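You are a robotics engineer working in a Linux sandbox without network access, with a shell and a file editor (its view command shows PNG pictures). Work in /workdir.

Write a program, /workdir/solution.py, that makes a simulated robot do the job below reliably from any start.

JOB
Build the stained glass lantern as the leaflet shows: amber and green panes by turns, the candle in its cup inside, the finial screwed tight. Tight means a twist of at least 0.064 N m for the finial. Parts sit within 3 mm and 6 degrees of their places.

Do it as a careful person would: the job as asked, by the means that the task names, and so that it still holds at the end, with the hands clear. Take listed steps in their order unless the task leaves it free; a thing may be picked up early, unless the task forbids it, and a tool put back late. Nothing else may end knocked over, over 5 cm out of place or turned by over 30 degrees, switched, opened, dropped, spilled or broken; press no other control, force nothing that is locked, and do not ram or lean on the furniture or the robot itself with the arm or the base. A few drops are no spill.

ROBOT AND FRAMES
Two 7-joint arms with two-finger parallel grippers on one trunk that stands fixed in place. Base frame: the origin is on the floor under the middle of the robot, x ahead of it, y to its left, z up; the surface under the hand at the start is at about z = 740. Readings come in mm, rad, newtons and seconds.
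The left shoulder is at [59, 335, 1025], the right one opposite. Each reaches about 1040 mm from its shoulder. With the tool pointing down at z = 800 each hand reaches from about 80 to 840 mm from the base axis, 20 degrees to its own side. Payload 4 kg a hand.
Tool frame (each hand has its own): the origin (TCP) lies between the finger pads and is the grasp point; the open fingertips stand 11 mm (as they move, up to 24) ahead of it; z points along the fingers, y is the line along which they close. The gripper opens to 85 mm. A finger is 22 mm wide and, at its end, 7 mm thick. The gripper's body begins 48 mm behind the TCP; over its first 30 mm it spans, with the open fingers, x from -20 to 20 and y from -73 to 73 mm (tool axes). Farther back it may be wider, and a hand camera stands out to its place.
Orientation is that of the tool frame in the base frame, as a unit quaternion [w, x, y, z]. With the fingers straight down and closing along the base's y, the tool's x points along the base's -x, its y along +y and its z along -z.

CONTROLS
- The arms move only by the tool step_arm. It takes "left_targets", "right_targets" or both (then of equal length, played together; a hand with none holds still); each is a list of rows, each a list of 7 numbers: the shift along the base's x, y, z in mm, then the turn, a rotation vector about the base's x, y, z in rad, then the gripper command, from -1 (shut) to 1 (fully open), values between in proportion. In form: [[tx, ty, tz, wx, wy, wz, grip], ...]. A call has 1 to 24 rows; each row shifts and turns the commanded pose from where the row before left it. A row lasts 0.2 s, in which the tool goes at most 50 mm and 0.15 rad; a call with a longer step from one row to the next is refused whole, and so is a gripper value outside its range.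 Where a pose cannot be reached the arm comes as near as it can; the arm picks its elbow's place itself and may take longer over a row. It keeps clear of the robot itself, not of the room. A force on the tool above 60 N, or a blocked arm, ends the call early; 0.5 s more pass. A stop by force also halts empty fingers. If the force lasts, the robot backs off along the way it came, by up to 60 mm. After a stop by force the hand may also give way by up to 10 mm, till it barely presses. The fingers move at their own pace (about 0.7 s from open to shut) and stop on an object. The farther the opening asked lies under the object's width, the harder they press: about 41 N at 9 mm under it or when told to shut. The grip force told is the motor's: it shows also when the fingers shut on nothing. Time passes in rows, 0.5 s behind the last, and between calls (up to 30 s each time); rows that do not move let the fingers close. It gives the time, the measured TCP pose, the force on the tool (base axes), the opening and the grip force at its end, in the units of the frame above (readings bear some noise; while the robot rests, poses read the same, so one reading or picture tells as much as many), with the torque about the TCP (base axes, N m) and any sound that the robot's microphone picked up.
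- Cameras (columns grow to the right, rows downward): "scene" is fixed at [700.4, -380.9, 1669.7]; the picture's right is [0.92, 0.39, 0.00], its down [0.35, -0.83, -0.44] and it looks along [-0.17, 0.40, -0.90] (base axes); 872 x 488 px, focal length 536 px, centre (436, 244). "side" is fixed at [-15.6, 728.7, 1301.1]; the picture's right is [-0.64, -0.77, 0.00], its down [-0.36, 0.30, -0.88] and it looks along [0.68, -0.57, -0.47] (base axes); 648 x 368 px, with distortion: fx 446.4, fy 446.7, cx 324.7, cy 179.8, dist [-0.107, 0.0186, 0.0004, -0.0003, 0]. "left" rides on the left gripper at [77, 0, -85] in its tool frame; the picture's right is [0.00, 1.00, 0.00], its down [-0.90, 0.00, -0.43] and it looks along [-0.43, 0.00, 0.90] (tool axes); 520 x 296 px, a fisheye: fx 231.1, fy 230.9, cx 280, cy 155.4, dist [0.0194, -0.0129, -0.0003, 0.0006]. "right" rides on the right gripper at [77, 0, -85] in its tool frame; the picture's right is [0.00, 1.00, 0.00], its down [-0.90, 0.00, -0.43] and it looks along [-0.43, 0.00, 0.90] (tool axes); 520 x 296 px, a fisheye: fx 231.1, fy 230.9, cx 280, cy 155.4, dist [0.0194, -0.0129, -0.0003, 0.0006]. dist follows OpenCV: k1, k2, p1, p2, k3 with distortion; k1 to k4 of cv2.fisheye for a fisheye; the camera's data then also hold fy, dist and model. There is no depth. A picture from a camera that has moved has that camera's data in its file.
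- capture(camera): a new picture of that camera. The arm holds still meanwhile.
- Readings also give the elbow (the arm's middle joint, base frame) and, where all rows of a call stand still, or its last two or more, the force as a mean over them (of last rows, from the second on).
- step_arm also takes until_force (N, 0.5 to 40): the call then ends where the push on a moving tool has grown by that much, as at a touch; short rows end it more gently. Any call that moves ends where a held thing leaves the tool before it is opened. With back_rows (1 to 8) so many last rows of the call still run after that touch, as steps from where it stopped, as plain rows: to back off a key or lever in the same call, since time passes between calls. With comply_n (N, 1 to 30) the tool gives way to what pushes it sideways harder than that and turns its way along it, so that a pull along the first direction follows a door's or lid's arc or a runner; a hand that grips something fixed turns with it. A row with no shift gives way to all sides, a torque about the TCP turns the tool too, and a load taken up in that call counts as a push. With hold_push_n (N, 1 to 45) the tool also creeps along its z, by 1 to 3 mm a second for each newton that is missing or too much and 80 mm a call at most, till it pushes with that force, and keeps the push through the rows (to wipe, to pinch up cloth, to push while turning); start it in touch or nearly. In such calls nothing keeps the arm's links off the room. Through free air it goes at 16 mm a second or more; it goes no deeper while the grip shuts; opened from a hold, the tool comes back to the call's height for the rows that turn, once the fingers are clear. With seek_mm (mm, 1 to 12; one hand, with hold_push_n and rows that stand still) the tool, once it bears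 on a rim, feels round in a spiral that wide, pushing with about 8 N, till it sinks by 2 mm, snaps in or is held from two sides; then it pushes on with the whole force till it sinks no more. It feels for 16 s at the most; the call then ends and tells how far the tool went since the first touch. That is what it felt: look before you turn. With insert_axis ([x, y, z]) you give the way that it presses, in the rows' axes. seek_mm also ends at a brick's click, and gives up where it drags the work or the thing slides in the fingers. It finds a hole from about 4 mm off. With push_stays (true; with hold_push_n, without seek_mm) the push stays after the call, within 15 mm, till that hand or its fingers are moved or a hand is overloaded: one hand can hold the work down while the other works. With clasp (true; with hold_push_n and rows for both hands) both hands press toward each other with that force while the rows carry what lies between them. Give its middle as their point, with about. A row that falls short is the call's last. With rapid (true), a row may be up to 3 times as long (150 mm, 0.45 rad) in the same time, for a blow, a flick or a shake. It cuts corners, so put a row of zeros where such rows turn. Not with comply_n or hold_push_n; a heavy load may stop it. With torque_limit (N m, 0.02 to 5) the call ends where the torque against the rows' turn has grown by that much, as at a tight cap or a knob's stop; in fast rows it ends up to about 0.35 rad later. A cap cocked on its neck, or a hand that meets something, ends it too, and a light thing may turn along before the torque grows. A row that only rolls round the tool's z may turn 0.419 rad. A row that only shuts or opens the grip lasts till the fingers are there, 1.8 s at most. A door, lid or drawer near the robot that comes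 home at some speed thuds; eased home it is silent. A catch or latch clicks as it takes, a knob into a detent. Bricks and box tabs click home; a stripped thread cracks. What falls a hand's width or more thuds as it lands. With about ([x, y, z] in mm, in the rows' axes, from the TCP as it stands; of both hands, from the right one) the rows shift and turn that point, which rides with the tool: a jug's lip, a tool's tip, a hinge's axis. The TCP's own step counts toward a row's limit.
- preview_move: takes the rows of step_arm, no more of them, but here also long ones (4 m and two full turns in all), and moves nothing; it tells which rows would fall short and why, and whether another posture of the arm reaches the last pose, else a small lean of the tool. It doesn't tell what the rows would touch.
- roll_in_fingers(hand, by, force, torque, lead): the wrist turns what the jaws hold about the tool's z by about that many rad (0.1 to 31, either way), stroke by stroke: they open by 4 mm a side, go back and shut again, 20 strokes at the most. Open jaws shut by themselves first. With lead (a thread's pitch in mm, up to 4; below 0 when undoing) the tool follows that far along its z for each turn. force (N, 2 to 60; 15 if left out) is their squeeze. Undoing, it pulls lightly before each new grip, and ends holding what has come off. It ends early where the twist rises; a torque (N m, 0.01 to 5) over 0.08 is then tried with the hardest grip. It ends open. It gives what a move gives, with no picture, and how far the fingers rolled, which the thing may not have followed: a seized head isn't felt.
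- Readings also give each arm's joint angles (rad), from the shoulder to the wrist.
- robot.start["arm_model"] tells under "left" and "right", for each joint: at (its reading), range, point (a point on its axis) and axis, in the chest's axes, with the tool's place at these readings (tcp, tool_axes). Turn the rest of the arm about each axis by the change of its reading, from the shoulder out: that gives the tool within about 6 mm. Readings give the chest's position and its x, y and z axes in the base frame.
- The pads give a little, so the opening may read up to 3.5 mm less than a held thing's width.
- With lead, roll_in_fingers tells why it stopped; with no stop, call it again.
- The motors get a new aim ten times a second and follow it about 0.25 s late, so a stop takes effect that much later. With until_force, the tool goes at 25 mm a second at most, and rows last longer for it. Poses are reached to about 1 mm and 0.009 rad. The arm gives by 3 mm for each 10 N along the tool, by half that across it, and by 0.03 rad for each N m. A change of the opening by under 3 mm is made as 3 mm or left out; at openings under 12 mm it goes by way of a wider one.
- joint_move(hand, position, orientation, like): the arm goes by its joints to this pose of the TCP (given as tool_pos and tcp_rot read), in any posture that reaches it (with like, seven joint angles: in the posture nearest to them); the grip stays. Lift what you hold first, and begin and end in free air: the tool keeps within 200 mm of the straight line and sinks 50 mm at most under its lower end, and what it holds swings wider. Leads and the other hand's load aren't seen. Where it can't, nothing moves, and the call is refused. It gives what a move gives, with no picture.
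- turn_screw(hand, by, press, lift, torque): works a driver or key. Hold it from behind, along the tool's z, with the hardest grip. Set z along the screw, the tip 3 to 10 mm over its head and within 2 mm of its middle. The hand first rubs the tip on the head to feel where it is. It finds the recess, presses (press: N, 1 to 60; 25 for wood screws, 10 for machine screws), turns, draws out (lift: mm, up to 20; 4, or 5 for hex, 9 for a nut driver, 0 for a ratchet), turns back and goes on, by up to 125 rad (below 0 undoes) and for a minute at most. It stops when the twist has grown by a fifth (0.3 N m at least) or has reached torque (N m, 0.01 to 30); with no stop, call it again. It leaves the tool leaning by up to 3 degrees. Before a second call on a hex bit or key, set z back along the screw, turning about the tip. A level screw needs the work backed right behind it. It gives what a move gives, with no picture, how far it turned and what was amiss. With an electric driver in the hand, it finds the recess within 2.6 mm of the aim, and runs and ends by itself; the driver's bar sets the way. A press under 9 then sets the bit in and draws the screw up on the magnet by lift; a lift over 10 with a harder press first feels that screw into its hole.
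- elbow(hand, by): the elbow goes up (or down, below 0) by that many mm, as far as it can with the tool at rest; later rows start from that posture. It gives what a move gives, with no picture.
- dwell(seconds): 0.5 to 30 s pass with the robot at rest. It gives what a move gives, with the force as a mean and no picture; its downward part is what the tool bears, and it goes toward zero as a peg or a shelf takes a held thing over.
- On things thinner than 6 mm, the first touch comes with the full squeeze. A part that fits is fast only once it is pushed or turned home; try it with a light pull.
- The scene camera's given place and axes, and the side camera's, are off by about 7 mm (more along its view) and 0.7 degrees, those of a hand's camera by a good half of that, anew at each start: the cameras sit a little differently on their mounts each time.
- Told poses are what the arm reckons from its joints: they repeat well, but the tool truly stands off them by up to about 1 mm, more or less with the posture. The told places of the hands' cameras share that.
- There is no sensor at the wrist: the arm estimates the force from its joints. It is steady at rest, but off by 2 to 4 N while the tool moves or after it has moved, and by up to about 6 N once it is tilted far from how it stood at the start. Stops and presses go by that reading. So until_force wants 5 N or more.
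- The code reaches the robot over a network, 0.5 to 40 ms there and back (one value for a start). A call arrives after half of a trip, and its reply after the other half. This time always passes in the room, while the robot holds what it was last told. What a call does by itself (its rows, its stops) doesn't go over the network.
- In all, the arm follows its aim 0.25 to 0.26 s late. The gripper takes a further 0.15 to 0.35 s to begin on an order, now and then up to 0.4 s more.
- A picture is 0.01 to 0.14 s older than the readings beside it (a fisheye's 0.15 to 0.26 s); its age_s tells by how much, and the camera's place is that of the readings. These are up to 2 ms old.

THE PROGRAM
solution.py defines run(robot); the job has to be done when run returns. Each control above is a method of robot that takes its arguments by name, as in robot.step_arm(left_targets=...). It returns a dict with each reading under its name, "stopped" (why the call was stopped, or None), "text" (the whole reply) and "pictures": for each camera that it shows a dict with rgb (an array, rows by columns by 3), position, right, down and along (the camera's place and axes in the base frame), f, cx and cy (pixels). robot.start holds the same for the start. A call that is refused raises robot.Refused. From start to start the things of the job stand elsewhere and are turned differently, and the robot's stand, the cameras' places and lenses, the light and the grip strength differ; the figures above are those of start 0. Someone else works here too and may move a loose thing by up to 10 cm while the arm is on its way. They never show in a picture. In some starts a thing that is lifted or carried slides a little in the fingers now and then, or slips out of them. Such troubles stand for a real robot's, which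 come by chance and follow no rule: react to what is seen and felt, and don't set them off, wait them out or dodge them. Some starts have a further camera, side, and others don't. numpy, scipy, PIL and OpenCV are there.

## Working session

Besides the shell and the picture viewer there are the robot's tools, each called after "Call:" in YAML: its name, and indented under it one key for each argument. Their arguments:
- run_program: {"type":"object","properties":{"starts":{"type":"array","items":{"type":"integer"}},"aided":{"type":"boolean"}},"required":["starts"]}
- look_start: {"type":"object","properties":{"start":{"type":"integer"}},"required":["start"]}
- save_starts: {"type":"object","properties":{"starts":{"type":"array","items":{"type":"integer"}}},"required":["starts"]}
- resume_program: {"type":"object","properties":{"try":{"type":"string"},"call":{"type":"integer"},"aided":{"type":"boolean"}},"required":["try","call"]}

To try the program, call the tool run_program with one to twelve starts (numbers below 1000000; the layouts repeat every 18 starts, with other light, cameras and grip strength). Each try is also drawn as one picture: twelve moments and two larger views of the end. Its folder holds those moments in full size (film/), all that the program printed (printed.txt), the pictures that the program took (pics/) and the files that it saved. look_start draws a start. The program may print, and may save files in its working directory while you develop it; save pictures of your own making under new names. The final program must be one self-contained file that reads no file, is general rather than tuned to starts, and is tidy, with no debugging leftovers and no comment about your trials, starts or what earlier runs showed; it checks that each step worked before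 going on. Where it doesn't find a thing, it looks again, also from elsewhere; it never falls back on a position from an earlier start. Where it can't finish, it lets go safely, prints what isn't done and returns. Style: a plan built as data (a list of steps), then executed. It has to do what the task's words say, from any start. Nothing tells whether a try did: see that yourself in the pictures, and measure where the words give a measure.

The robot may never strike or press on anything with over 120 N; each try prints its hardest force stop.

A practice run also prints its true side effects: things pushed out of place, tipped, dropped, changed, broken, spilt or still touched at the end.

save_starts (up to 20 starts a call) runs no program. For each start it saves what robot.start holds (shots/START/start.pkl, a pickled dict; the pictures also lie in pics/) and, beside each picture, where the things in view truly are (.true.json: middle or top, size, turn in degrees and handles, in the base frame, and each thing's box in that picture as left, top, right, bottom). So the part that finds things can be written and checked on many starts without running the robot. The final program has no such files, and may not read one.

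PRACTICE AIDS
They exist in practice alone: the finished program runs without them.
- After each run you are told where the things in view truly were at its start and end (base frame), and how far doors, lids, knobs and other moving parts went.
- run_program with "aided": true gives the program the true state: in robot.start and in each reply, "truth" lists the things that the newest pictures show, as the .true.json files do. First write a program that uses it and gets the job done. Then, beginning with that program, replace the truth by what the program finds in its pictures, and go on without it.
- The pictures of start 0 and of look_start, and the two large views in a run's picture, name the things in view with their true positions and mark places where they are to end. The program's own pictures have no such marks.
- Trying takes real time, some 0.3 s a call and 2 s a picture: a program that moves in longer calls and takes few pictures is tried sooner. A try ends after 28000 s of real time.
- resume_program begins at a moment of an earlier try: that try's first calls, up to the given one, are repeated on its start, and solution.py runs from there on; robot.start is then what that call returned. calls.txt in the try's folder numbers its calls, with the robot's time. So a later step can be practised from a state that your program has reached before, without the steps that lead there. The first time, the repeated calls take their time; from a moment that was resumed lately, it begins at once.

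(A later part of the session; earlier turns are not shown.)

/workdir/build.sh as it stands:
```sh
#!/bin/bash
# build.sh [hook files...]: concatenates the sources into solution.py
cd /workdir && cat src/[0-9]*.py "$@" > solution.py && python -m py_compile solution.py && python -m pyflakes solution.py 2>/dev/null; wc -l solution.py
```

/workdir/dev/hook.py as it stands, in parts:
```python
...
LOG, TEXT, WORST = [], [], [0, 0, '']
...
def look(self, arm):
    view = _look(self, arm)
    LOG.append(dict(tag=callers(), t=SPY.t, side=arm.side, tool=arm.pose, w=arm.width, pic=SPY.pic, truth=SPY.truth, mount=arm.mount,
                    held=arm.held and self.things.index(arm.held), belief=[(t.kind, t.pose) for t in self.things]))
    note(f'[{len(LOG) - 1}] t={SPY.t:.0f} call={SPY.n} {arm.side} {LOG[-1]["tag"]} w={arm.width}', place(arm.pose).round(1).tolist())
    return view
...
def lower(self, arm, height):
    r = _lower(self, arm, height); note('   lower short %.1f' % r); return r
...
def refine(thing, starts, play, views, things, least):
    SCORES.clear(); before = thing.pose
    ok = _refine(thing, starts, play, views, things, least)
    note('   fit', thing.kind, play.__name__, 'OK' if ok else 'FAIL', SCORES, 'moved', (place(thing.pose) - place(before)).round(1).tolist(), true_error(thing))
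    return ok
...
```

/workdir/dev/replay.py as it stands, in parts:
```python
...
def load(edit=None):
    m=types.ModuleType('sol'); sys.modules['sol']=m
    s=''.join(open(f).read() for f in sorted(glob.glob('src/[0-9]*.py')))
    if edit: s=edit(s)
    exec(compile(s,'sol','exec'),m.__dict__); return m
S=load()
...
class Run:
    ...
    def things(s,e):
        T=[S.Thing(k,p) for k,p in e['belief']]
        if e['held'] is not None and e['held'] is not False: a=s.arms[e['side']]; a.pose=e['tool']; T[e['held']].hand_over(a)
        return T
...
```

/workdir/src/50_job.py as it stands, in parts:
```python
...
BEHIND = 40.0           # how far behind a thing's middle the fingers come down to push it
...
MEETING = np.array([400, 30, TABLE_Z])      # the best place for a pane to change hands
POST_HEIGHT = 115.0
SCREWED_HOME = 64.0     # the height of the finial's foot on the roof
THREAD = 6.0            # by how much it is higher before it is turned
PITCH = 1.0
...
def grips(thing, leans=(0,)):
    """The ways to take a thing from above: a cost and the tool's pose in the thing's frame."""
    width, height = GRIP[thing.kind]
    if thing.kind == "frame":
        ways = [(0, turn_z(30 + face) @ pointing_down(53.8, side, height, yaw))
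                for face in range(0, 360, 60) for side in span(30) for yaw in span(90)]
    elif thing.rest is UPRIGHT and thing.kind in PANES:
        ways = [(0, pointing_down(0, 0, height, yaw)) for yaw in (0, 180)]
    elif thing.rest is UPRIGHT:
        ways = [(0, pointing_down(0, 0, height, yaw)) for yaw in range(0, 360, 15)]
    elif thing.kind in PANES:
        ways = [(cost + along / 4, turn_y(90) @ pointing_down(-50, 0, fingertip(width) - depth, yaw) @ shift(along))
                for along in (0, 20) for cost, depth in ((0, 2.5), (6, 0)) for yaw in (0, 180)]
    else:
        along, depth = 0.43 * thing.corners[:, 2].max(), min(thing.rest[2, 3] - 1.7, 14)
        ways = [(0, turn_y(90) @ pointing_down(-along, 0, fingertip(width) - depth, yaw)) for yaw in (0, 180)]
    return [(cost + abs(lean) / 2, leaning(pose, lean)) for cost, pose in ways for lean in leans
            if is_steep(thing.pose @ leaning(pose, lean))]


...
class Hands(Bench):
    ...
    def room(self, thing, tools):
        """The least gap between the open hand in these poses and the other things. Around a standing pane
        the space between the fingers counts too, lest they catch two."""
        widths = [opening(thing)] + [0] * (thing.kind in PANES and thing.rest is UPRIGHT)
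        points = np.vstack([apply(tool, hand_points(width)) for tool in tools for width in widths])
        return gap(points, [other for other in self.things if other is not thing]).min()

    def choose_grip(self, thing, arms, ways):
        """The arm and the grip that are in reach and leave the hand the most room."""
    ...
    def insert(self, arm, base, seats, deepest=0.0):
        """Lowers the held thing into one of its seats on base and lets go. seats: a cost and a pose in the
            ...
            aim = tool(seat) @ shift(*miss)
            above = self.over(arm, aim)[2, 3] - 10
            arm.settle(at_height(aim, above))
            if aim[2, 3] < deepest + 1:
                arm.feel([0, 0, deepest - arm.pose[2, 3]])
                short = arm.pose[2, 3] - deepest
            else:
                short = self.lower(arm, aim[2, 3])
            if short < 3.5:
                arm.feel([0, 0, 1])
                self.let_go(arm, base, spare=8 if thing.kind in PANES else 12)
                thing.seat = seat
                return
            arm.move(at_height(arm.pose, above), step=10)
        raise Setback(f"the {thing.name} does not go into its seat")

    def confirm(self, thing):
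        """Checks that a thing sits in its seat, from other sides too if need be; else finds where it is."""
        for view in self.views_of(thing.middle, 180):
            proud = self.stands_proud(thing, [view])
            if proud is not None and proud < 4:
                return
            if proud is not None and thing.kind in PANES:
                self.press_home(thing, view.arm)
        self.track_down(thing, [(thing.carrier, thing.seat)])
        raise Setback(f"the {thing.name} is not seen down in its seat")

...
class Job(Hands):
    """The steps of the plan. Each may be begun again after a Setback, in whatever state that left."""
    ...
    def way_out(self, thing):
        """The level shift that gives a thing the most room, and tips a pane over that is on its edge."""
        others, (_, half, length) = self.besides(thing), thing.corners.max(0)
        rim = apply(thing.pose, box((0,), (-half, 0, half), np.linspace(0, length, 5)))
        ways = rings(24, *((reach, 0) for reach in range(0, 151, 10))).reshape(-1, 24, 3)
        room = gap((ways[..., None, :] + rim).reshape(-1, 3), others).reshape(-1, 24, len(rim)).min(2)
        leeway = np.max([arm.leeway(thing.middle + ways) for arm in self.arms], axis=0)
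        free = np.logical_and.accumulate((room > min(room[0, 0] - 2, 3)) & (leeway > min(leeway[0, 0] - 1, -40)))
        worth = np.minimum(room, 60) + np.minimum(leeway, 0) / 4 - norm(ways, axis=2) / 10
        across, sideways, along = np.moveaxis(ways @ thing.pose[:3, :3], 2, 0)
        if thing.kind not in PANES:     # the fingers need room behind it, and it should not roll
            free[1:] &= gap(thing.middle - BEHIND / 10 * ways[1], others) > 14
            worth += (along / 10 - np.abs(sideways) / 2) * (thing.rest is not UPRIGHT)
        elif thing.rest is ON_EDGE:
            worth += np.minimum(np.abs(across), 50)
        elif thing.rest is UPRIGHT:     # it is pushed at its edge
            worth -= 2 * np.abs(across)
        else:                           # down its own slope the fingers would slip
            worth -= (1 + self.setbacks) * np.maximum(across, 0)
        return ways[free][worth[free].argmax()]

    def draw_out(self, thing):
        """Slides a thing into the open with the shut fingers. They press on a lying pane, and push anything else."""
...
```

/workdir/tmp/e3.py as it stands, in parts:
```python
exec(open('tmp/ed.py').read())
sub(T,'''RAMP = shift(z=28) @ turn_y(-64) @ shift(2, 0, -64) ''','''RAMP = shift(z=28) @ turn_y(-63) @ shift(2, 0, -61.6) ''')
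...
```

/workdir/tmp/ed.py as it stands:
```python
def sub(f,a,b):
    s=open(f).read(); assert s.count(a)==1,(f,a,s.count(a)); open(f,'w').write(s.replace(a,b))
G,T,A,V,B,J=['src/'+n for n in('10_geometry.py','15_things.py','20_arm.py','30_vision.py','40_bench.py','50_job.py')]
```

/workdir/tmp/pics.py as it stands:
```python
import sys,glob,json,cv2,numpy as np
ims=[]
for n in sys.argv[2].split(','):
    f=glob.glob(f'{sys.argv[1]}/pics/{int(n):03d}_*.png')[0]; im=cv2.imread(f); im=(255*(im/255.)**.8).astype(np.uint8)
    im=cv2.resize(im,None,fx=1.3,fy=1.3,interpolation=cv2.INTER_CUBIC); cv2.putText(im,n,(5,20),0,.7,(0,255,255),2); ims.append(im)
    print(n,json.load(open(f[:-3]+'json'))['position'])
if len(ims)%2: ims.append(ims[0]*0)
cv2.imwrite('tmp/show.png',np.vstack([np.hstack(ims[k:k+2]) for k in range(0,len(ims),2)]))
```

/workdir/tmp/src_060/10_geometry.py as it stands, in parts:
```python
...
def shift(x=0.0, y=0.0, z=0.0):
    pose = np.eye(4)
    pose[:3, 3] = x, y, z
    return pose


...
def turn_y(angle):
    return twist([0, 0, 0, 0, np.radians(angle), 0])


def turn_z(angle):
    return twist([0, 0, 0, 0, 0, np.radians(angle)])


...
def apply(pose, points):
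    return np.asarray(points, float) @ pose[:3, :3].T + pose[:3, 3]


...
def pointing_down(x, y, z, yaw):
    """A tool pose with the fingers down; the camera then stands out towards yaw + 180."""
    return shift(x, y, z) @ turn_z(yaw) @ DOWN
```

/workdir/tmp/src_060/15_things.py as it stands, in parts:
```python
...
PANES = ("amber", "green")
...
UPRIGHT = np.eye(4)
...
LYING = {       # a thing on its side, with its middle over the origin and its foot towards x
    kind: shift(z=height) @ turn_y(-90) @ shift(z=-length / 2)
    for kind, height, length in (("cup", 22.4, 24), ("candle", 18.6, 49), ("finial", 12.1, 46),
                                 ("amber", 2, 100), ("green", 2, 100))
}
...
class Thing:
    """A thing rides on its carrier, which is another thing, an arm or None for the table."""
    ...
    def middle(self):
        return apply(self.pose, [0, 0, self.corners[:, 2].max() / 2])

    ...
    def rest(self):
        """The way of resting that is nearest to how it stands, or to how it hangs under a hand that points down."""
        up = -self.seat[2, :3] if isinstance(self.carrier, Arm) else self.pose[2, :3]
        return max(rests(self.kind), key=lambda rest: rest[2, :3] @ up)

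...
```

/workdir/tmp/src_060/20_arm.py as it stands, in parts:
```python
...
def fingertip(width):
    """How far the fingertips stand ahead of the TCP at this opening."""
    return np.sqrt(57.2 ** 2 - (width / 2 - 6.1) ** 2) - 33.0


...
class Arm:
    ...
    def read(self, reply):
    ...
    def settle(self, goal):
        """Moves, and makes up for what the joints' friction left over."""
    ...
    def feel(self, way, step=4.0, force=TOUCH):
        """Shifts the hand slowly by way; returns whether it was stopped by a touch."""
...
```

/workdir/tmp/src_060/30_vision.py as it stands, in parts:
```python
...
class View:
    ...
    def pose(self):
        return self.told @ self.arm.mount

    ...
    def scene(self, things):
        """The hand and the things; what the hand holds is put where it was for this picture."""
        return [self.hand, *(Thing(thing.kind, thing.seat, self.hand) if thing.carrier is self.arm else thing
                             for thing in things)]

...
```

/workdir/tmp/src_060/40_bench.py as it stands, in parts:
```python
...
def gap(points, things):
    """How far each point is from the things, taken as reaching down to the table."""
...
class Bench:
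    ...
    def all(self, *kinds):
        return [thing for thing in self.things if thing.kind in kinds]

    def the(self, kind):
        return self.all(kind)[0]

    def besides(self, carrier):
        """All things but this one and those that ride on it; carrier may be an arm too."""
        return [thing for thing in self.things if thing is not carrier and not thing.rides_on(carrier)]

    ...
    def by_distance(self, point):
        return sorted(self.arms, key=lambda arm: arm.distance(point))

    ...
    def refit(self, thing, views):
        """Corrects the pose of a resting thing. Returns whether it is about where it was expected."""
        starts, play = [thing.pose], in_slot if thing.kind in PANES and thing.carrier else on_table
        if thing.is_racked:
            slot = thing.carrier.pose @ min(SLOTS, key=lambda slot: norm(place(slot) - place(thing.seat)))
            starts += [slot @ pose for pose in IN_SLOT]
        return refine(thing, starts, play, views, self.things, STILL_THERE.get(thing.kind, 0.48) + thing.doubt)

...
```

```bash
cd /workdir && for f in $(grep -lE "lower short (4.9|5.2|2.7|2.8)" runs/0[3-6]*/notes.txt); do awk -v f=$f '/== screw_finial/{p=1} p&&/lower short (4.9|5.2|2.7|2.8)/{print f; for(i=NR-6;i<NR;i++)print a[i]; print; c=9; next} c>0{print; c--} {a[NR]=$0}' $f | cut -c1-210; done
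```

```text
runs/042_start3007/notes.txt
[63] t=484 call=394 left grasp<take<pick<screw_finial w=24.5 [371.2, 14.8, 769.3]
   fit finial on_table OK [0.79] moved [0.9, -0.8, -0.0] err [0.2, -0.8, -0.0] tilt 0/0.0
   elbow left 489.9 [184.9, 232.2, 1415.0]
[64] t=495 call=401 left look_at_load<insert<screw_finial w=24.5 [563.8, -14.4, 976.2]
   fit finial in_hand OK [0.49, 0.5, 0.35, 0.51] moved [-0.1, -0.2, -1.0] err [-1.3, 0.1, -1.1] tilt 0/0.6
   fit roof on_table OK [0.81] moved [1.4, -0.5, 0.0] err [0.8, -1.4, -0.0] tilt 0/0.0
   lower short 4.9
[65] t=502 call=409 left look_at_load<insert<screw_finial w=24.5 [564.7, -12.0, 968.0]
   fit finial in_hand OK [0.47, 0.46, 0.41, 0.26] moved [-0.1, 0.3, 0.1] err [-1.3, 0.5, -1.2] tilt 1/0.3
   fit roof on_table OK [0.84] moved [-0.3, 0.3, -0.0] err [0.5, -1.1, -0.0] tilt 0/0.0
runs/042_start3007/notes.txt
   fit finial in_hand OK [0.49, 0.5, 0.35, 0.51] moved [-0.1, -0.2, -1.0] err [-1.3, 0.1, -1.1] tilt 0/0.6
   fit roof on_table OK [0.81] moved [1.4, -0.5, 0.0] err [0.8, -1.4, -0.0] tilt 0/0.0

[65] t=502 call=409 left look_at_load<insert<screw_finial w=24.5 [564.7, -12.0, 968.0]
   fit finial in_hand OK [0.47, 0.46, 0.41, 0.26] moved [-0.1, 0.3, 0.1] err [-1.3, 0.5, -1.2] tilt 1/0.3
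   fit roof on_table OK [0.84] moved [-0.3, 0.3, -0.0] err [0.5, -1.1, -0.0] tilt 0/0.0
   lower short 5.2
[66] t=510 call=417 left look_at_load<insert<screw_finial w=24.5 [564.4, -13.2, 968.0]
   fit finial in_hand OK [0.46, 0.71, 0.41, 0.25] moved [0.9, 1.2, -2.4] err [-0.7, 1.8, -3.6] tilt 1/0.3
   fit roof on_table OK [0.88] moved [-0.2, -0.3, -0.0] err [0.3, -1.4, -0.0] tilt 0/0.0
runs/042_start3007/notes.txt
   fit finial in_hand OK [0.47, 0.46, 0.41, 0.26] moved [-0.1, 0.3, 0.1] err [-1.3, 0.5, -1.2] tilt 1/0.3
   fit roof on_table OK [0.84] moved [-0.3, 0.3, -0.0] err [0.5, -1.1, -0.0] tilt 0/0.0

[66] t=510 call=417 left look_at_load<insert<screw_finial w=24.5 [564.4, -13.2, 968.0]
   fit finial in_hand OK [0.46, 0.71, 0.41, 0.25] moved [0.9, 1.2, -2.4] err [-0.7, 1.8, -3.6] tilt 1/0.3
   fit roof on_table OK [0.88] moved [-0.2, -0.3, -0.0] err [0.3, -1.4, -0.0] tilt 0/0.0
   lower short 2.7
   >> step_arm 516.9 rest<jaws<let_go<insert ['heard: thud']
[67] t=520 call=428 left views_of<confirm<screw_finial w=36.0 [564.1, -15.4, 1012.3]
   fit roof on_table OK [0.84] moved [0.0, -0.3, -0.0] err [0.3, -1.6, -0.0] tilt 0/0.0
   fit finial in_seat FAIL [0.02, 0.02, 0.04] moved [0.0, 0.0, 0.0] err [-0.7, 100.4, 188.0] tilt 89/0.0
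[68] t=530 call=432 right look_from<look_at<views_of<confirm w=43.9 [564.3, -70.1, 1013.6]
   fit roof on_table OK [0.86] moved [0.7, 1.2, -0.0] err [1.1, -0.4, -0.0] tilt 0/0.0
   fit finial in_seat FAIL [0.04, 0.02, 0.0] moved [0.0, 0.0, 0.0] err [0.1, 101.6, 188.0] tilt 89/0.0
[69] t=534 call=435 right look_from<look_at<views_of<confirm w=43.9 [588.7, -13.1, 1012.4]
   fit roof on_table OK [0.74] moved [0.6, 0.6, -0.0] err [1.6, 0.3, -0.0] tilt 0/0.0
runs/043_start3007/notes.txt
   elbow left 874.9 [205.0, 257.9, 1412.8]
[114] t=879 call=722 left look_at_load<insert<insert<screw_finial w=24.5 [396.9, -101.0, 976.6]
   fit finial in_hand OK [0.7, 0.69, 0.58, 0.06] moved [0.5, -0.3, -1.1] err [-0.6, 0.4, -1.1] tilt 0/0.4
   fit roof on_table OK [0.82] moved [-1.7, -2.0, -0.0] err [-1.4, -1.7, -0.0] tilt 0/0.0
[115] t=881 call=725 left insert<insert<screw_finial w=24.5 [561.3, -11.0, 977.6]
   fit roof on_table OK [0.9] moved [1.4, 0.7, -0.0] err [-0.1, -1.0, -0.0] tilt 0/0.0
   lower short 2.8
[116] t=890 call=734 left views_of<confirm<screw_finial w=36.0 [563.1, -10.8, 1012.2]
   fit roof on_table OK [0.93] moved [0.1, -0.7, -0.0] err [0.1, -0.7, -0.0] tilt 0/0.0
   fit finial in_seat OK [0.51, 0.49, 0.31] moved [-0.0, -0.2, 2.3] err [0.0, -0.9, 2.3] tilt 0/0.0
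[117] t=899 call=740 right screw_finial w=44.9 [562.6, -10.0, 1011.8]
   fit roof on_table OK [0.9] moved [0.8, 1.2, 0.0] err [0.8, 0.5, -0.0] tilt 0/0.0
   >> roll_in_fingers 967.6 twist_tight<screw_finial ['fingers rolled: 17.802', 'strokes: 6']
   >> roll_in_fingers 1039.8 twist_tight<screw_finial ['fingers rolled: 15.708', 'strokes: 6']
   >> roll_in_fingers 1076.9 twist_tight<screw_finial ['fingers rolled: 4.276', 'strokes: 4', 'stopped: the twist at the wrist rose to the torque asked for']
   >> roll_in_fingers 1089.4 twist_tight<screw_finial ['fingers rolled: 0.035', 'strokes: 2', 'stopped: the twist at the wrist rose to the torque asked for']
```

```bash
cd /workdir && cat runs/062_start62345/printed.txt; ls runs/062_start62345/pics | grep png | sort -n | awk -F_ '$1>400 && $1<500' | tr '\n' ' '; python tmp/pics.py runs/062_start62345 $(ls runs/062_start62345/pics | grep png | sort -n | awk -F_ '$1>415 && $1<470 {printf "%s,", $1}' | cut -d, -f1-6); cat dev/short.py dev/near.py dev/dropf.py dev/replay.py
```

```text
Setback: the finial was not seen where it was expected
Setback: no hand can get at the finial
Setback: no hand can get at the finial
Setback: no hand can get at the finial
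Setback: no hand can get at the finial
Setback: no hand can get at the finial
Setback: no hand can get at the finial
Setback: no hand can get at the finial
Setback: no hand can get at the finial
Setback: no hand can get at the finial
Setback: no hand can get at the finial
Setback: no hand can get at the finial
Not done: screw the finial tight; take the hands away
403_left.png 419_right.png 423_right.png 426_right.png 435_right.png 440_right.png 470_right.png 475_right.png 480_right.png 419 [622.1, -204.7, 1057.6]
423 [622.1, -205.4, 895.2]
426 [622.9, -205.1, 1056.6]
435 [568.5, -401.8, 1085.5]
440 [752.3, -307.6, 1085.1]

PLAN = PLAN[:3] + PLAN[-1:]

# ---- dev: a small part close to the lantern
import random
MODE = {}
def lay(job, kind):
    thing, frame = job.the(kind), job.the('frame')
    if kind == 'finial' and MODE['up']: job.stand_up(thing)
    arm = job.holder() or job.take(thing, job.by_distance(thing.middle)[:1], leans=(0, -15, 15))
    others = [t for t in job.things if t is not thing and t is not frame and not t.rides_on(frame)]
    opts = []
    for a in range(0, 360, 10):
        u = apply(turn_z(a), [1, 0, 0]); spot = place(frame.pose) + 165 * u
        r = min(gap(np.array([place(frame.pose) + 65 * u]), others)[0] - 83, gap(np.array([spot]), others)[0] - 40)
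        if spot[0] > 360 and arm.leeway(spot) > 0 and max(b.distance(place(frame.pose) + 55 * u) for b in job.arms) < 640:
            opts.append((-min(r, 15) + random.random(), a, spot))
    opts.sort(key=lambda o: o[0])
    job.carry_to(arm, (shift(*s) @ turn_z(a + MODE['yaw'] + f) @ thing.rest for _, a, s in opts for f in (0, 180, 90, 270)[:4 if thing.rest is UPRIGHT else 2]))
def push(job, kind):
    thing, frame = job.the(kind), job.the('frame')
    job.rise(job.left); job.rise(job.right)
    ahead = (thing.middle - frame.middle) * [1, 1, 0]; ahead /= norm(ahead)
    ways = [(place(g) @ (ahead @ frame.pose[:3, :3]) / 3, g) for _, g in grips(frame)]
    arm = job.grasp(frame, job.by_distance(frame.middle), ways)
    k = next(k for k in range(200) if gap(apply(thing.pose, thing.corners) * [1, 1, 0] + [0, 0, TABLE_Z] - k * ahead, [frame]).min() < MODE['gap'])
    arm.feel(k * ahead, step=5, force=15)
    job.let_go(arm, spare=21); job.rise(arm); job.refit(frame, [job.look(arm)])
    print('SET', kind, MODE, 'distance', norm((thing.middle - frame.middle)[:2]).round())
def choose(job):
    MODE.update(up=random.random() < 0.15, yaw=random.choice((0, 30, 135)), gap=random.choice((4, 10)))
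def pick_only(job):
    job.pick(job.the('finial'), 650)
    arm = job.holder(); roof = job.the('roof')
    job.insert(arm, roof, [(0, shift(z=SCREWED_HOME + THREAD) @ turn_z(yaw)) for yaw in range(0, 360, 30)])
    job.confirm(job.the('finial'))
PLAN = PLAN[:4] + [('c', choose, ()), ('lay', lay, ('finial',)), ('push', push, ('finial',)), PLAN[-3], ('pick', pick_only, ()), PLAN[-1]]

# ---- dev: finial drop experiment
import random
_insert = Hands.insert
LEFT = [0]
def insert(job, arm, base, seats, deepest=0.0):
    thing = arm.held
    if thing.kind == 'finial' and LEFT[0]:
        LEFT[0] = 0
        job.make_way(arm)
        to = job.over(arm, base.pose @ seats[0][1] @ inv(thing.seat))
        off = apply(turn_z(random.uniform(60, 300)), [random.uniform(25, 105), 0, 0])
        job.goal = base, seats[0][1]
        arm.move(arm.within_reach(shift(*place(to) + off - place(arm.pose)) @ arm.pose))
        arm.jaws(40); arm.jaws(12)
        raise Setback('DROP %s' % off.round())
    if thing.kind == 'finial' and LEFT[1:]:
        return
    return _insert(job, arm, base, seats, deepest)
Hands.insert = insert
def arm_drop(job): LEFT[:] = [1]
def drop_and_pick(job):
    finial, roof = job.the('finial'), job.the('roof')
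    arm = job.pick(finial, reach=650)
    if LEFT[0]: job.insert(arm, roof, [(0, shift(z=70))])
PLAN = PLAN[:-2] + [('arm', arm_drop, ()), ('drop', drop_and_pick, ())] * 3 + PLAN[-2:]
import os; os.environ['OMP_NUM_THREADS']='1'
import sys,types,pickle,glob,numpy as np,cv2
sys.path.insert(0,'dev')
np.set_printoptions(precision=2,suppress=True,linewidth=220)
def load(edit=None):
    m=types.ModuleType('sol'); sys.modules['sol']=m
    s=''.join(open(f).read() for f in sorted(glob.glob('src/[0-9]*.py')))
    if edit: s=edit(s)
    exec(compile(s,'sol','exec'),m.__dict__); return m
S=load()
class FakeArm:
    def __init__(s,side): s.side=side; s.mount=np.eye(4); s.whites=[]
class Run:
        s.L=pickle.load(open(path+'/log.pkl','rb')); s.arms={k:FakeArm(k) for k in('left','right')}
        for e in s.L[:8]: s.view(e)
    def view(s,e):
        a=s.arms[e['side']]; a.pose=e['tool']; a.width=e['w']; a.mount=e['mount']; v=S.View(a,e['pic']); v.raw=e['pic']['rgb']; return v
    def things(s,e):
        T=[S.Thing(k,p) for k,p in e['belief']]
        if e['held'] is not None and e['held'] is not False: a=s.arms[e['side']]; a.pose=e['tool']; T[e['held']].hand_over(a)
        return T
def draw(view,things,which=None,scale=3,crop=None,gamma=0.75):
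    im=(255*(view.raw/255.)**gamma).astype(np.uint8)
    im=cv2.resize(im,None,fx=scale,fy=scale,interpolation=cv2.INTER_CUBIC)
    for t in (things if which is None else which):
        o=S.Outline(t,view,things)
        if len(o.points)<1: continue
        px,n=o.pixels(); off,cl,ok,_=o.measure(1.5)
        for p,c in zip(px,ok):
            cv2.circle(im,tuple(np.round(((p+.5)*scale-.5)*16).astype(int).tolist()),14,(0,255,0) if c>.5 else (255,0,0),-1,cv2.LINE_AA,4)
    if crop is not None:
        x0,y0,x1,y1=[int(c*scale) for c in crop]; im=im[y0:y1,x0:x1]
    return im
def best(thing,starts,play,views,things):
    seat=thing.seat; out=(0,seat)
    for p in starts:
        thing.pose=p; S.adjust({thing:play(thing)},views,things,reaches=(5,3,2,1.5)); q=S.quality(thing,views,things)
        if q>out[0]: out=(q,thing.seat)
    thing.seat=seat
    return outTraceback (most recent call last):
  File "/workdir/tmp/pics.py", line 4, in <module>
    f=glob.glob(f'{sys.argv[1]}/pics/{int(n):03d}_*.png')[0]; im=cv2.imread(f); im=(255*(im/255.)**.8).astype(np.uint8)
                                      ~~~^^^
ValueError: invalid literal for int() with base 10: ''
```

View /workdir/tmp/show.png

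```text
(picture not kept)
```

```bash
cd /workdir && python tmp/pics.py runs/062_start62345 419,423,435,440; sed -n '/^3[6-9][0-9] /p;/^4[0-4][0-9] /p' runs/062_start62345/calls.txt | awk '{printf "%s:%s ", $1, $4}'
```

```text
419 [622.1, -204.7, 1057.6]
423 [622.1, -205.4, 895.2]
435 [568.5, -401.8, 1085.5]
440 [752.3, -307.6, 1085.1]
360:capture 361:preview_move 362:preview_move 363:preview_move 364:preview_move 365:preview_move 366:preview_move 367:preview_move 368:preview_move 369:preview_move 370:step_arm 371:preview_move 372:step_arm 373:step_arm 374:step_arm 375:step_arm 376:capture 377:step_arm 378:step_arm 379:step_arm 380:capture 381:step_arm 382:step_arm 383:capture 384:step_arm 385:step_arm 386:step_arm 387:step_arm 388:step_arm 389:step_arm 390:step_arm 391:capture 392:step_arm 393:step_arm 394:step_arm 395:step_arm 396:capture 397:step_arm 398:step_arm 399:step_arm 400:step_arm 401:step_arm 402:preview_move 403:preview_move 404:preview_move 405:preview_move 406:preview_move 407:preview_move 408:preview_move 409:preview_move 410:preview_move 411:preview_move 412:step_arm 413:step_arm 414:preview_move 415:step_arm 416:step_arm 417:step_arm 418:step_arm 419:step_arm 420:step_arm 421:step_arm 422:step_arm 423:step_arm 424:step_arm 425:capture 426:step_arm 427:step_arm 428:step_arm 429:step_arm 430:capture 431:step_arm 432:step_arm 433:step_arm 434:step_arm 435:capture 436:step_arm 437:step_arm 438:preview_move 439:preview_move 440:preview_move 441:preview_move 442:preview_move 443:preview_move 444:preview_move 445:preview_move 446:preview_move 447:preview_move 448:step_arm 449:step_arm 
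```

View /workdir/tmp/show.png

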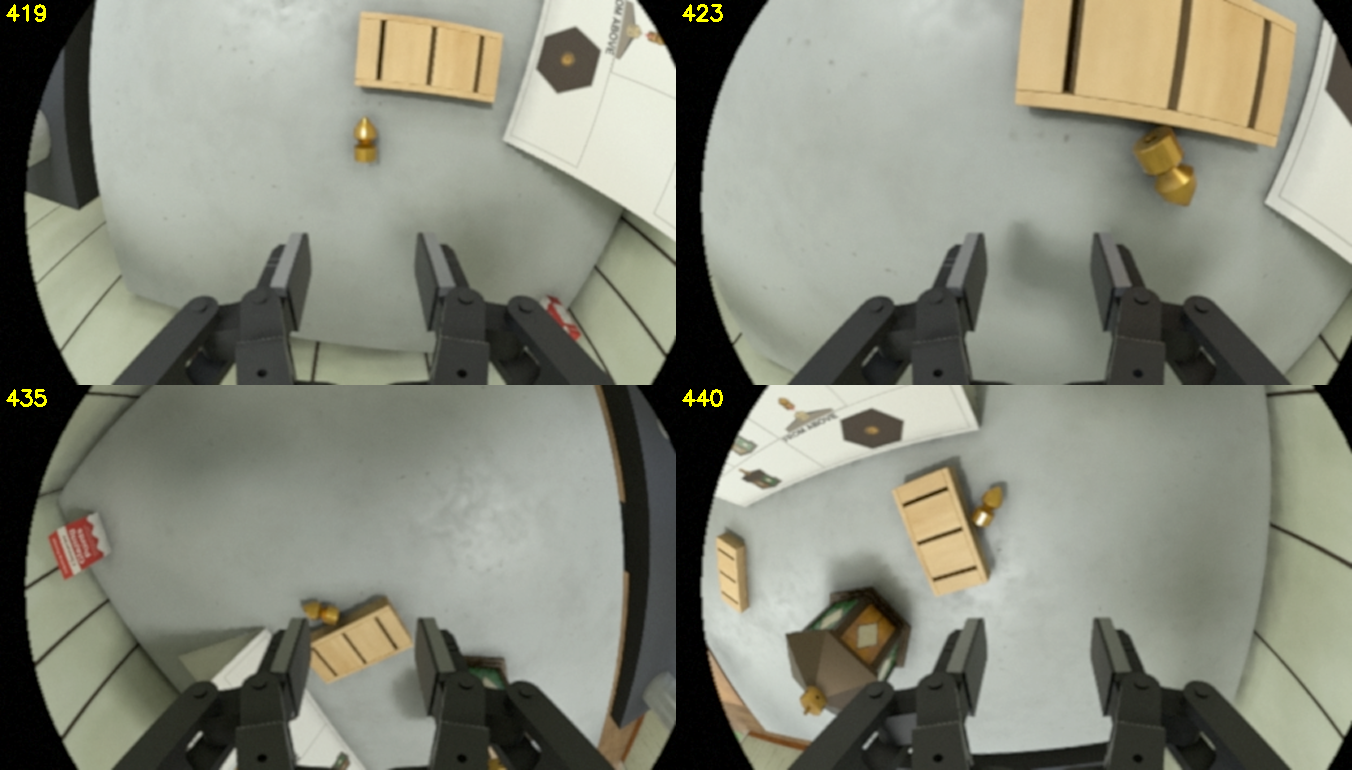

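```bash
cd /workdir && cat > tmp/far.py <<'E'
import sys; sys.path.insert(0,'dev')
from replay import *
import pickle,glob
from numpy.linalg import norm
st=pickle.load(open(sorted(glob.glob('shots/*/start.pkl'))[0],'rb'))
class R:
    start=st
    def preview_move(s,**k): return {'text':'every row is in reach'}
def mk(fx,fy,yaw):
    j=S.Job(R())
    fr=S.Thing('frame',S.shift(561,-3,740)@S.turn_z(0)); roof=S.Thing('roof',S.shift(z=107),fr)
    rack=S.Thing('rack',S.shift(682,-182,740)@S.turn_z(6)); r2=S.Thing('rack',S.shift(718,280,740)@S.turn_z(-35))
    f=S.Thing('finial',S.shift(fx,fy,740)@S.turn_z(yaw)@S.LYING['finial'])
    j.things=[fr,roof,rack,r2,f]; return j,f
if __name__=='__main__':
  for yaw in (120,130,140,150):
    j,f=mk(702,-244,yaw)
    print(yaw,'gap',S.gap(S.apply(f.pose,f.corners),j.besides(f)).min().round(1),'way',j.way_out(f),'rooms',[round(j.room(f,[f.pose@g]),1) for _,g in S.grips(f,(0,-15,15,-30,30))])
E
python tmp/far.py; python tmp/pics.py runs/062_start62345 470,475,480,711
```

```text
120 gap 1.9 way [0. 0. 0.] rooms [np.float64(0.2), np.float64(0.7), np.float64(0.0), np.float64(0.7), np.float64(-0.6), np.float64(0.2), np.float64(0.0), np.float64(0.7), np.float64(-0.6), np.float64(0.7)]
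130 gap 2.1 way [0. 0. 0.] rooms [np.float64(-4.0), np.float64(-3.2), np.float64(-4.2), np.float64(-2.4), np.float64(-4.8), np.float64(-4.0), np.float64(-4.2), np.float64(-3.2), np.float64(-4.8), np.float64(-2.4)]
140 gap 3.0 way [0. 0. 0.] rooms [np.float64(-7.3), np.float64(-6.6), np.float64(-7.5), np.float64(-4.7), np.float64(-8.0), np.float64(-7.3), np.float64(-7.5), np.float64(-6.6), np.float64(-8.0), np.float64(-4.7)]
150 gap 4.7 way [0. 0. 0.] rooms [np.float64(-9.5), np.float64(-8.9), np.float64(-9.7), np.float64(-5.9), np.float64(-10.1), np.float64(-9.5), np.float64(-9.7), np.float64(-8.9), np.float64(-10.1), np.float64(-5.9)]
470 [780.1, -244.3, 1057.7]
475 [689.4, -405.8, 1084.2]
480 [739.3, -200.3, 1084.2]
711 [603.6, -115.3, 1084.7]
```

View /workdir/tmp/show.png

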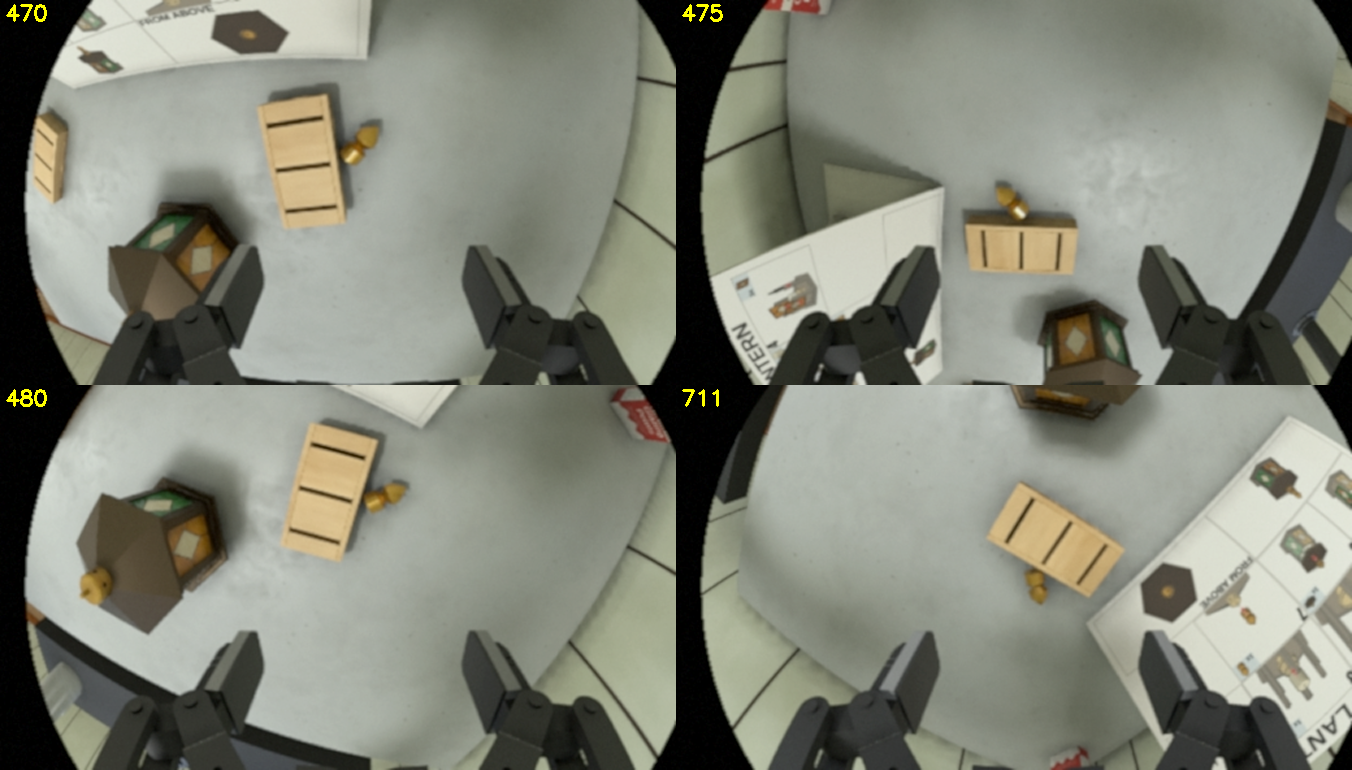

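```bash
cd /workdir && ls shots | head -30 | tr '\n' ' '; cat dev/layouts.py | head -30; cat > tmp/mc.py <<'E'
import sys; sys.path.insert(0,'dev')
from replay import *
import pickle,glob,json,collections,random
from numpy.linalg import norm
K={'lantern frame':'frame','candle cup':'cup','lantern candle':'candle','lantern roof':'roof','finial':'finial','pane rack':'rack'}
class Done(Exception): pass
def layout(d):
    seen={}
    for f in glob.glob(d+'/pics/*.true.json'):
        t=json.load(open(f)); t=t if isinstance(t,list) else t.get('things') or t.get('truth')
        for x in t:
            if x['name'] in K: seen[(x['name'],round(x['centre'][1]/30))]=x
    return list(seen.values())
def build(d,kind):
    st=pickle.load(open(d+'/start.pkl','rb'))
    class R:
        start=st
        def preview_move(s,**k): return {'text':'every row is in reach'}
    j=S.Job(R()); j.make_way=lambda arm:None
    for x in layout(d):
        k=K[x['name']]; p=S.shift(*x['centre'][:2],740)@S.turn_z(x['yaw']+(90 if k=='rack' else 0))
        t=S.Thing(k,p@S.LYING[k] if k=='finial' else p); j.things.append(t)
        if k=='rack' and kind!='finial': j.things+=[S.Thing('amber',s,t) for s in S.SLOTS]
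    if not j.all('frame') or not j.all(kind) or not j.all('roof'): return None
    if kind=='finial':
        fr=j.the('frame'); fr.pose=S.shift(562,-3,740)@S.turn_z(random.uniform(0,60))
        j.things=[t for t in j.things if t.kind not in('cup','candle','roof')]+[S.Thing('roof',S.shift(z=107),fr)]
    return j
def grip(j,t,leans):
    try: j.choose_grip(t,j.by_distance(t.middle),S.grips(t,leans)); return True
    except S.Setback: return False
def push(j,t):
    def travel(*a): raise Done
    j.travel=travel; way=j.way_out(t)
    try: j.draw_out(t)
    except Done: t.pose=S.shift(*way)@t.pose; return norm(way)>0
    except S.Setback: return False
def case(a):
    d,kind,lying,seed=a; random.seed(seed); j=build(d,kind)
    if not j: return None
    t=j.the(kind); m=t.middle
    for _ in range(200):
        r,an=100*random.random()**.5,random.uniform(0,360)
        t.pose=S.shift(*(m+S.apply(S.turn_z(an),[r,0,0]))[:2],740)@S.turn_z(random.uniform(0,360))@(S.LYING[kind] if lying else S.UPRIGHT)
        pts=t.corners; pts=np.vstack([pts,(pts+pts.mean(0))/2,pts.mean(0)[None]])
        g=S.gap(S.apply(t.pose,pts)*[1,1,0]+[0,0,740],j.besides(t)).min()
        if 0.5<g<20: break
    else: return None
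    info=(d,kind,lying,seed,t.middle.round().tolist())
    if grip(j,t,(0,-15,15) if lying else (0,)): return 'direct',info
    if grip(j,t,(0,-15,15,-30,30)): return 'lean',info
    for n in range(3):
        if not push(j,t): return 'STUCK',info
        if grip(j,t,(0,-15,15,-30,30)): return 'push%d'%(n+1),info
    return 'STUCK3',info
if __name__=='__main__':
    from multiprocessing import Pool
    dirs=sorted(glob.glob('shots/*'))[:18]
    for kind,lying in (('finial',1),('finial',0),('cup',0),('candle',0),('candle',1),('cup',1)):
        with Pool(8) as p: res=[r for r in p.map(case,[(d,kind,lying,s+100*k) for k,d in enumerate(dirs) for s in range(int(sys.argv[1]))]) if r]
        print(kind,lying,dict(collections.Counter(r[0] for r in res)),[r[1][4][:2] for r in res if 'STUCK' in r[0]][:6],flush=True)
E
nproc; python -c "
import json,glob
f=glob.glob('shots/*/pics/*scene.true.json')[0]; print(str(json.load(open(f)))[:900])"; time python tmp/mc.py 8
```

```text
0 1 10 1000 1001 1002 1003 1004 1005 1006 1007 1008 1009 1010 1011 1012 1013 1014 1015 1016 1017 1018 1019 1020 1021 1022 1023 1024 1025 1026 import json,glob,numpy as np,cv2,pickle
def layout(i):
    T={}
    for f in glob.glob(f'shots/{i}/pics/*.true.json'):
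        d=json.load(open(f))
        d=d if isinstance(d,list) else d.get('things',d)
        for t in d: T[(t['name'],tuple(t['centre']))]=t
    return list(T.values())
if __name__=='__main__':
    outs=[]
    for i in range(18):
        im=np.full((300,480,3),235,np.uint8)
        P=lambda x,y:(int((750-y)/3),int((1050-x)/3))
        for t in layout(i):
            c=t['centre'];n=t['name'];a=np.radians(t['yaw'])
            R=np.array([[np.cos(a),-np.sin(a)],[np.sin(a),np.cos(a)]])
            if 'frame' in n or 'roof' in n: pts=np.array([[83*np.cos(k*np.pi/3),83*np.sin(k*np.pi/3)] for k in range(6)])
            elif 'cup' in n or 'candle' in n or 'finial' in n: pts=np.array([[22*np.cos(k*np.pi/6),22*np.sin(k*np.pi/6)] for k in range(12)])
            else: pts=np.array([[-1,-1],[1,-1],[1,1],[-1,1]])*np.array(t['size'][:2])/2
            pts=pts@R.T+c[:2]
            col={'lantern frame':(0,0,0),'lantern roof':(30,60,110),'candle cup':(0,160,230),'lantern candle':(255,150,150),'finial':(200,0,200),'amber pane':(0,100,255),'green pane':(0,160,0)}.get(n,(120,120,120))
            cv2.polylines(im,[np.array([P(*p) for p in pts])],True,col,2)
        for sy in (335,-335): cv2.circle(im,P(59,sy),int(625/3),(200,200,0),1)
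        cv2.line(im,P(300,750),P(300,-750),(180,180,180),1)
        cv2.rectangle(im,(0,0),(479,299),(0,0,0),1)
        cv2.putText(im,str(i),(5,20),0,.7,(0,0,255),2); outs.append(im[20:280,20:440])
    for im,i in zip(outs,range(18)): cv2.putText(im,str(i),(5,20),0,.7,(0,0,255),2)
    cv2.imwrite('tmp/a.png',np.vstack([np.hstack(outs[k:k+4]) for k in (0,4,8,12)]+[np.hstack(outs[16:]+[outs[0]*0]*2)]))
2
{'time_s': 0.0, 'things': [{'name': 'lantern frame', 'centre': [669.0, 61.0, 797.0], 'size': [166.0, 144.0, 115.0], 'yaw': 148.0, 'tilt': 0, 'foot_top_z': [740.0, 855.0], 'box': [356, 189, 418, 264]}, {'name': 'candle cup', 'centre': [424.0, 29.0, 752.0], 'size': [45.0, 45.0, 24.0], 'yaw': -128.0, 'tilt': 0, 'foot_top_z': [740.0, 764.0], 'box': [474, 225, 492, 244]}, {'name': 'lantern candle', 'centre': [511.0, -150.0, 761.0], 'size': [38.0, 38.0, 42.0], 'yaw': 168.0, 'tilt': 0, 'foot_top_z': [740.0, 782.0], 'box': [448, 171, 462, 191]}, {'name': 'amber pane', 'centre': [512.0, 246.0, 798.0], 'size': [56.0, 4.0, 100.0], 'yaw': -63.0, 'tilt': 2, 'foot_top_z': [748.0, 848.0], 'box': [437, 273, 448, 312]}, {'name': 'amber pane', 'centre': [555.0, 269.0, 798.0], 'size': [56.0, 4.0, 100.0], 'yaw': -63.0, 'tilt': 2, 'foot_top_z': [748.0, 848.0], 'box': [416, 279, 429, 319]}, {'name': 'amber pa
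finial 1 {'direct': 67, 'push1': 37, 'STUCK': 3, 'lean': 1, 'push2': 1} [[684.0, -268.0], [658.0, -237.0], [693.0, -263.0]]
finial 0 {'direct': 87, 'lean': 2, 'push1': 2} []
cup 0 {'direct': 134, 'lean': 2} []
candle 0 {'direct': 139, 'lean': 3} []
candle 1 {'direct': 96, 'push1': 45, 'lean': 3} []
cup 1 {'direct': 66, 'lean': 11, 'push1': 56, 'push2': 2} []
real	3m35.604s
user	6m59.243s
sys	0m3.417s
```

```bash
cd /workdir && python - <<'E'
exec(open('tmp/ed.py').read())
sub(J,'''        along, depth = 0.43 * thing.corners[:, 2].max(), min(thing.rest[2, 3] - 1.7, 14)
        ways = [(0, turn_y(90) @ pointing_down(-along, 0, fingertip(width) - depth, yaw)) for yaw in (0, 180)]
''','''        length, depth = thing.corners[:, 2].max(), min(thing.rest[2, 3] - 1.7, 14)
        ways = [(cost, turn_y(90) @ pointing_down(-part * length, 0, fingertip(width) - depth, yaw))
                for cost, part in ((0, 0.43), (14, 0.62), (14, 0.22)) for yaw in (0, 180)]
''')
sub(J,'''        if thing.kind not in PANES:     # the fingers need room behind it, and it should not roll
            free[1:] &= gap(thing.middle - BEHIND / 10 * ways[1], others) > 14
            worth += (along / 10 - np.abs(sideways) / 2) * (thing.rest is not UPRIGHT)
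''','''        if thing.kind not in PANES:     # the fingers need room behind it; it must gain room, and should not roll
            free[1:] &= gap(thing.middle - BEHIND / 10 * ways[1], others) > 14
            worth += 100 * (room > min(room[0, 0] + 12, 45))
            worth += (along / 10 - np.abs(sideways) / 2) * (thing.rest is not UPRIGHT)
''')
sub(J,'''            if short < 3.5:
                arm.feel([0, 0, 1])
''','''            if short < 3.5 or thing.kind == "finial" and self.has_caught(arm, base):
                arm.feel([0, 0, 1])
''')
sub(J,'''    def confirm(self, thing):
''','''    def has_caught(self, arm, base):
        """Tries with a light pull whether the held thing is fast on base. If base comes along, puts it back."""
        height, lifted = arm.pose[2, 3], Thing(base.kind, base.pose)
        arm.feel([0, 0, PULL], step=2, force=15)
        lifted.pose = shift(z=arm.pose[2, 3] - height) @ base.pose
        views = [self.look(arm)]
        if refine(lifted, [lifted.pose], on_table, views, self.besides(base), 0.5) <= self.refit(base, views):
            return False
        self.lower(arm, height)
        return True

    def confirm(self, thing):
''')
sub(J,'''POST_HEIGHT = 115.0
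''','''POST_HEIGHT = 115.0
PULL = 7.0              # how far the roof may be lifted without leaving the posts
''')
E
cat > dev/catch.py <<'E'


# ---- dev: exercises the pull test
import random
_low2, _caught, MISS = Job.lower, Job.has_caught, {}
def lower2(job, arm, height):
    if arm.held and arm.held.kind == 'finial' and job.goal and job.goal[0] is not None and not MISS.get('pulling'):
        MISS['n'] = MISS.get('n', 0) + 1
        if MISS['n'] == 1:
            off = apply(turn_z(random.uniform(0, 360)), [random.uniform(2, 3.5), 0, 0])
            arm.settle(shift(*off) @ arm.pose)
        r = _low2(job, arm, height); print('short %.1f' % r, 'attempt', MISS['n']); return max(r, 4)
    return _low2(job, arm, height)
def caught(job, arm, base):
    MISS['pulling'] = True; n = len(TEXT)
    r = _caught(job, arm, base); MISS['pulling'] = False
    print('caught', r, [t[7:75] for t in TEXT[n:] if t.startswith('   ')], [(t['name'][-6:], t['centre'][2]) for t in SPY.truth or [] if t['name'] in ('finial', 'lantern roof')]); return r
Job.lower, Job.has_caught = lower2, caught
PLAN = PLAN[:4] + PLAN[-3:]
E
./build.sh dev/hook.py dev/catch.py; sed -i 's/for kind,lying in (.*$/for kind,lying in (("finial",1),("candle",1),("cup",1)):/' tmp/mc.py; timeout 400 python tmp/mc.py 8
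```

```text
1828 solution.py
finial 1 {'direct': 78, 'push1': 27, 'lean': 3, 'STUCK': 1} [[658.0, -237.0]]
candle 1 {'direct': 109, 'push1': 32, 'lean': 3} []
cup 1 {'direct': 82, 'lean': 10, 'push1': 43} []
```

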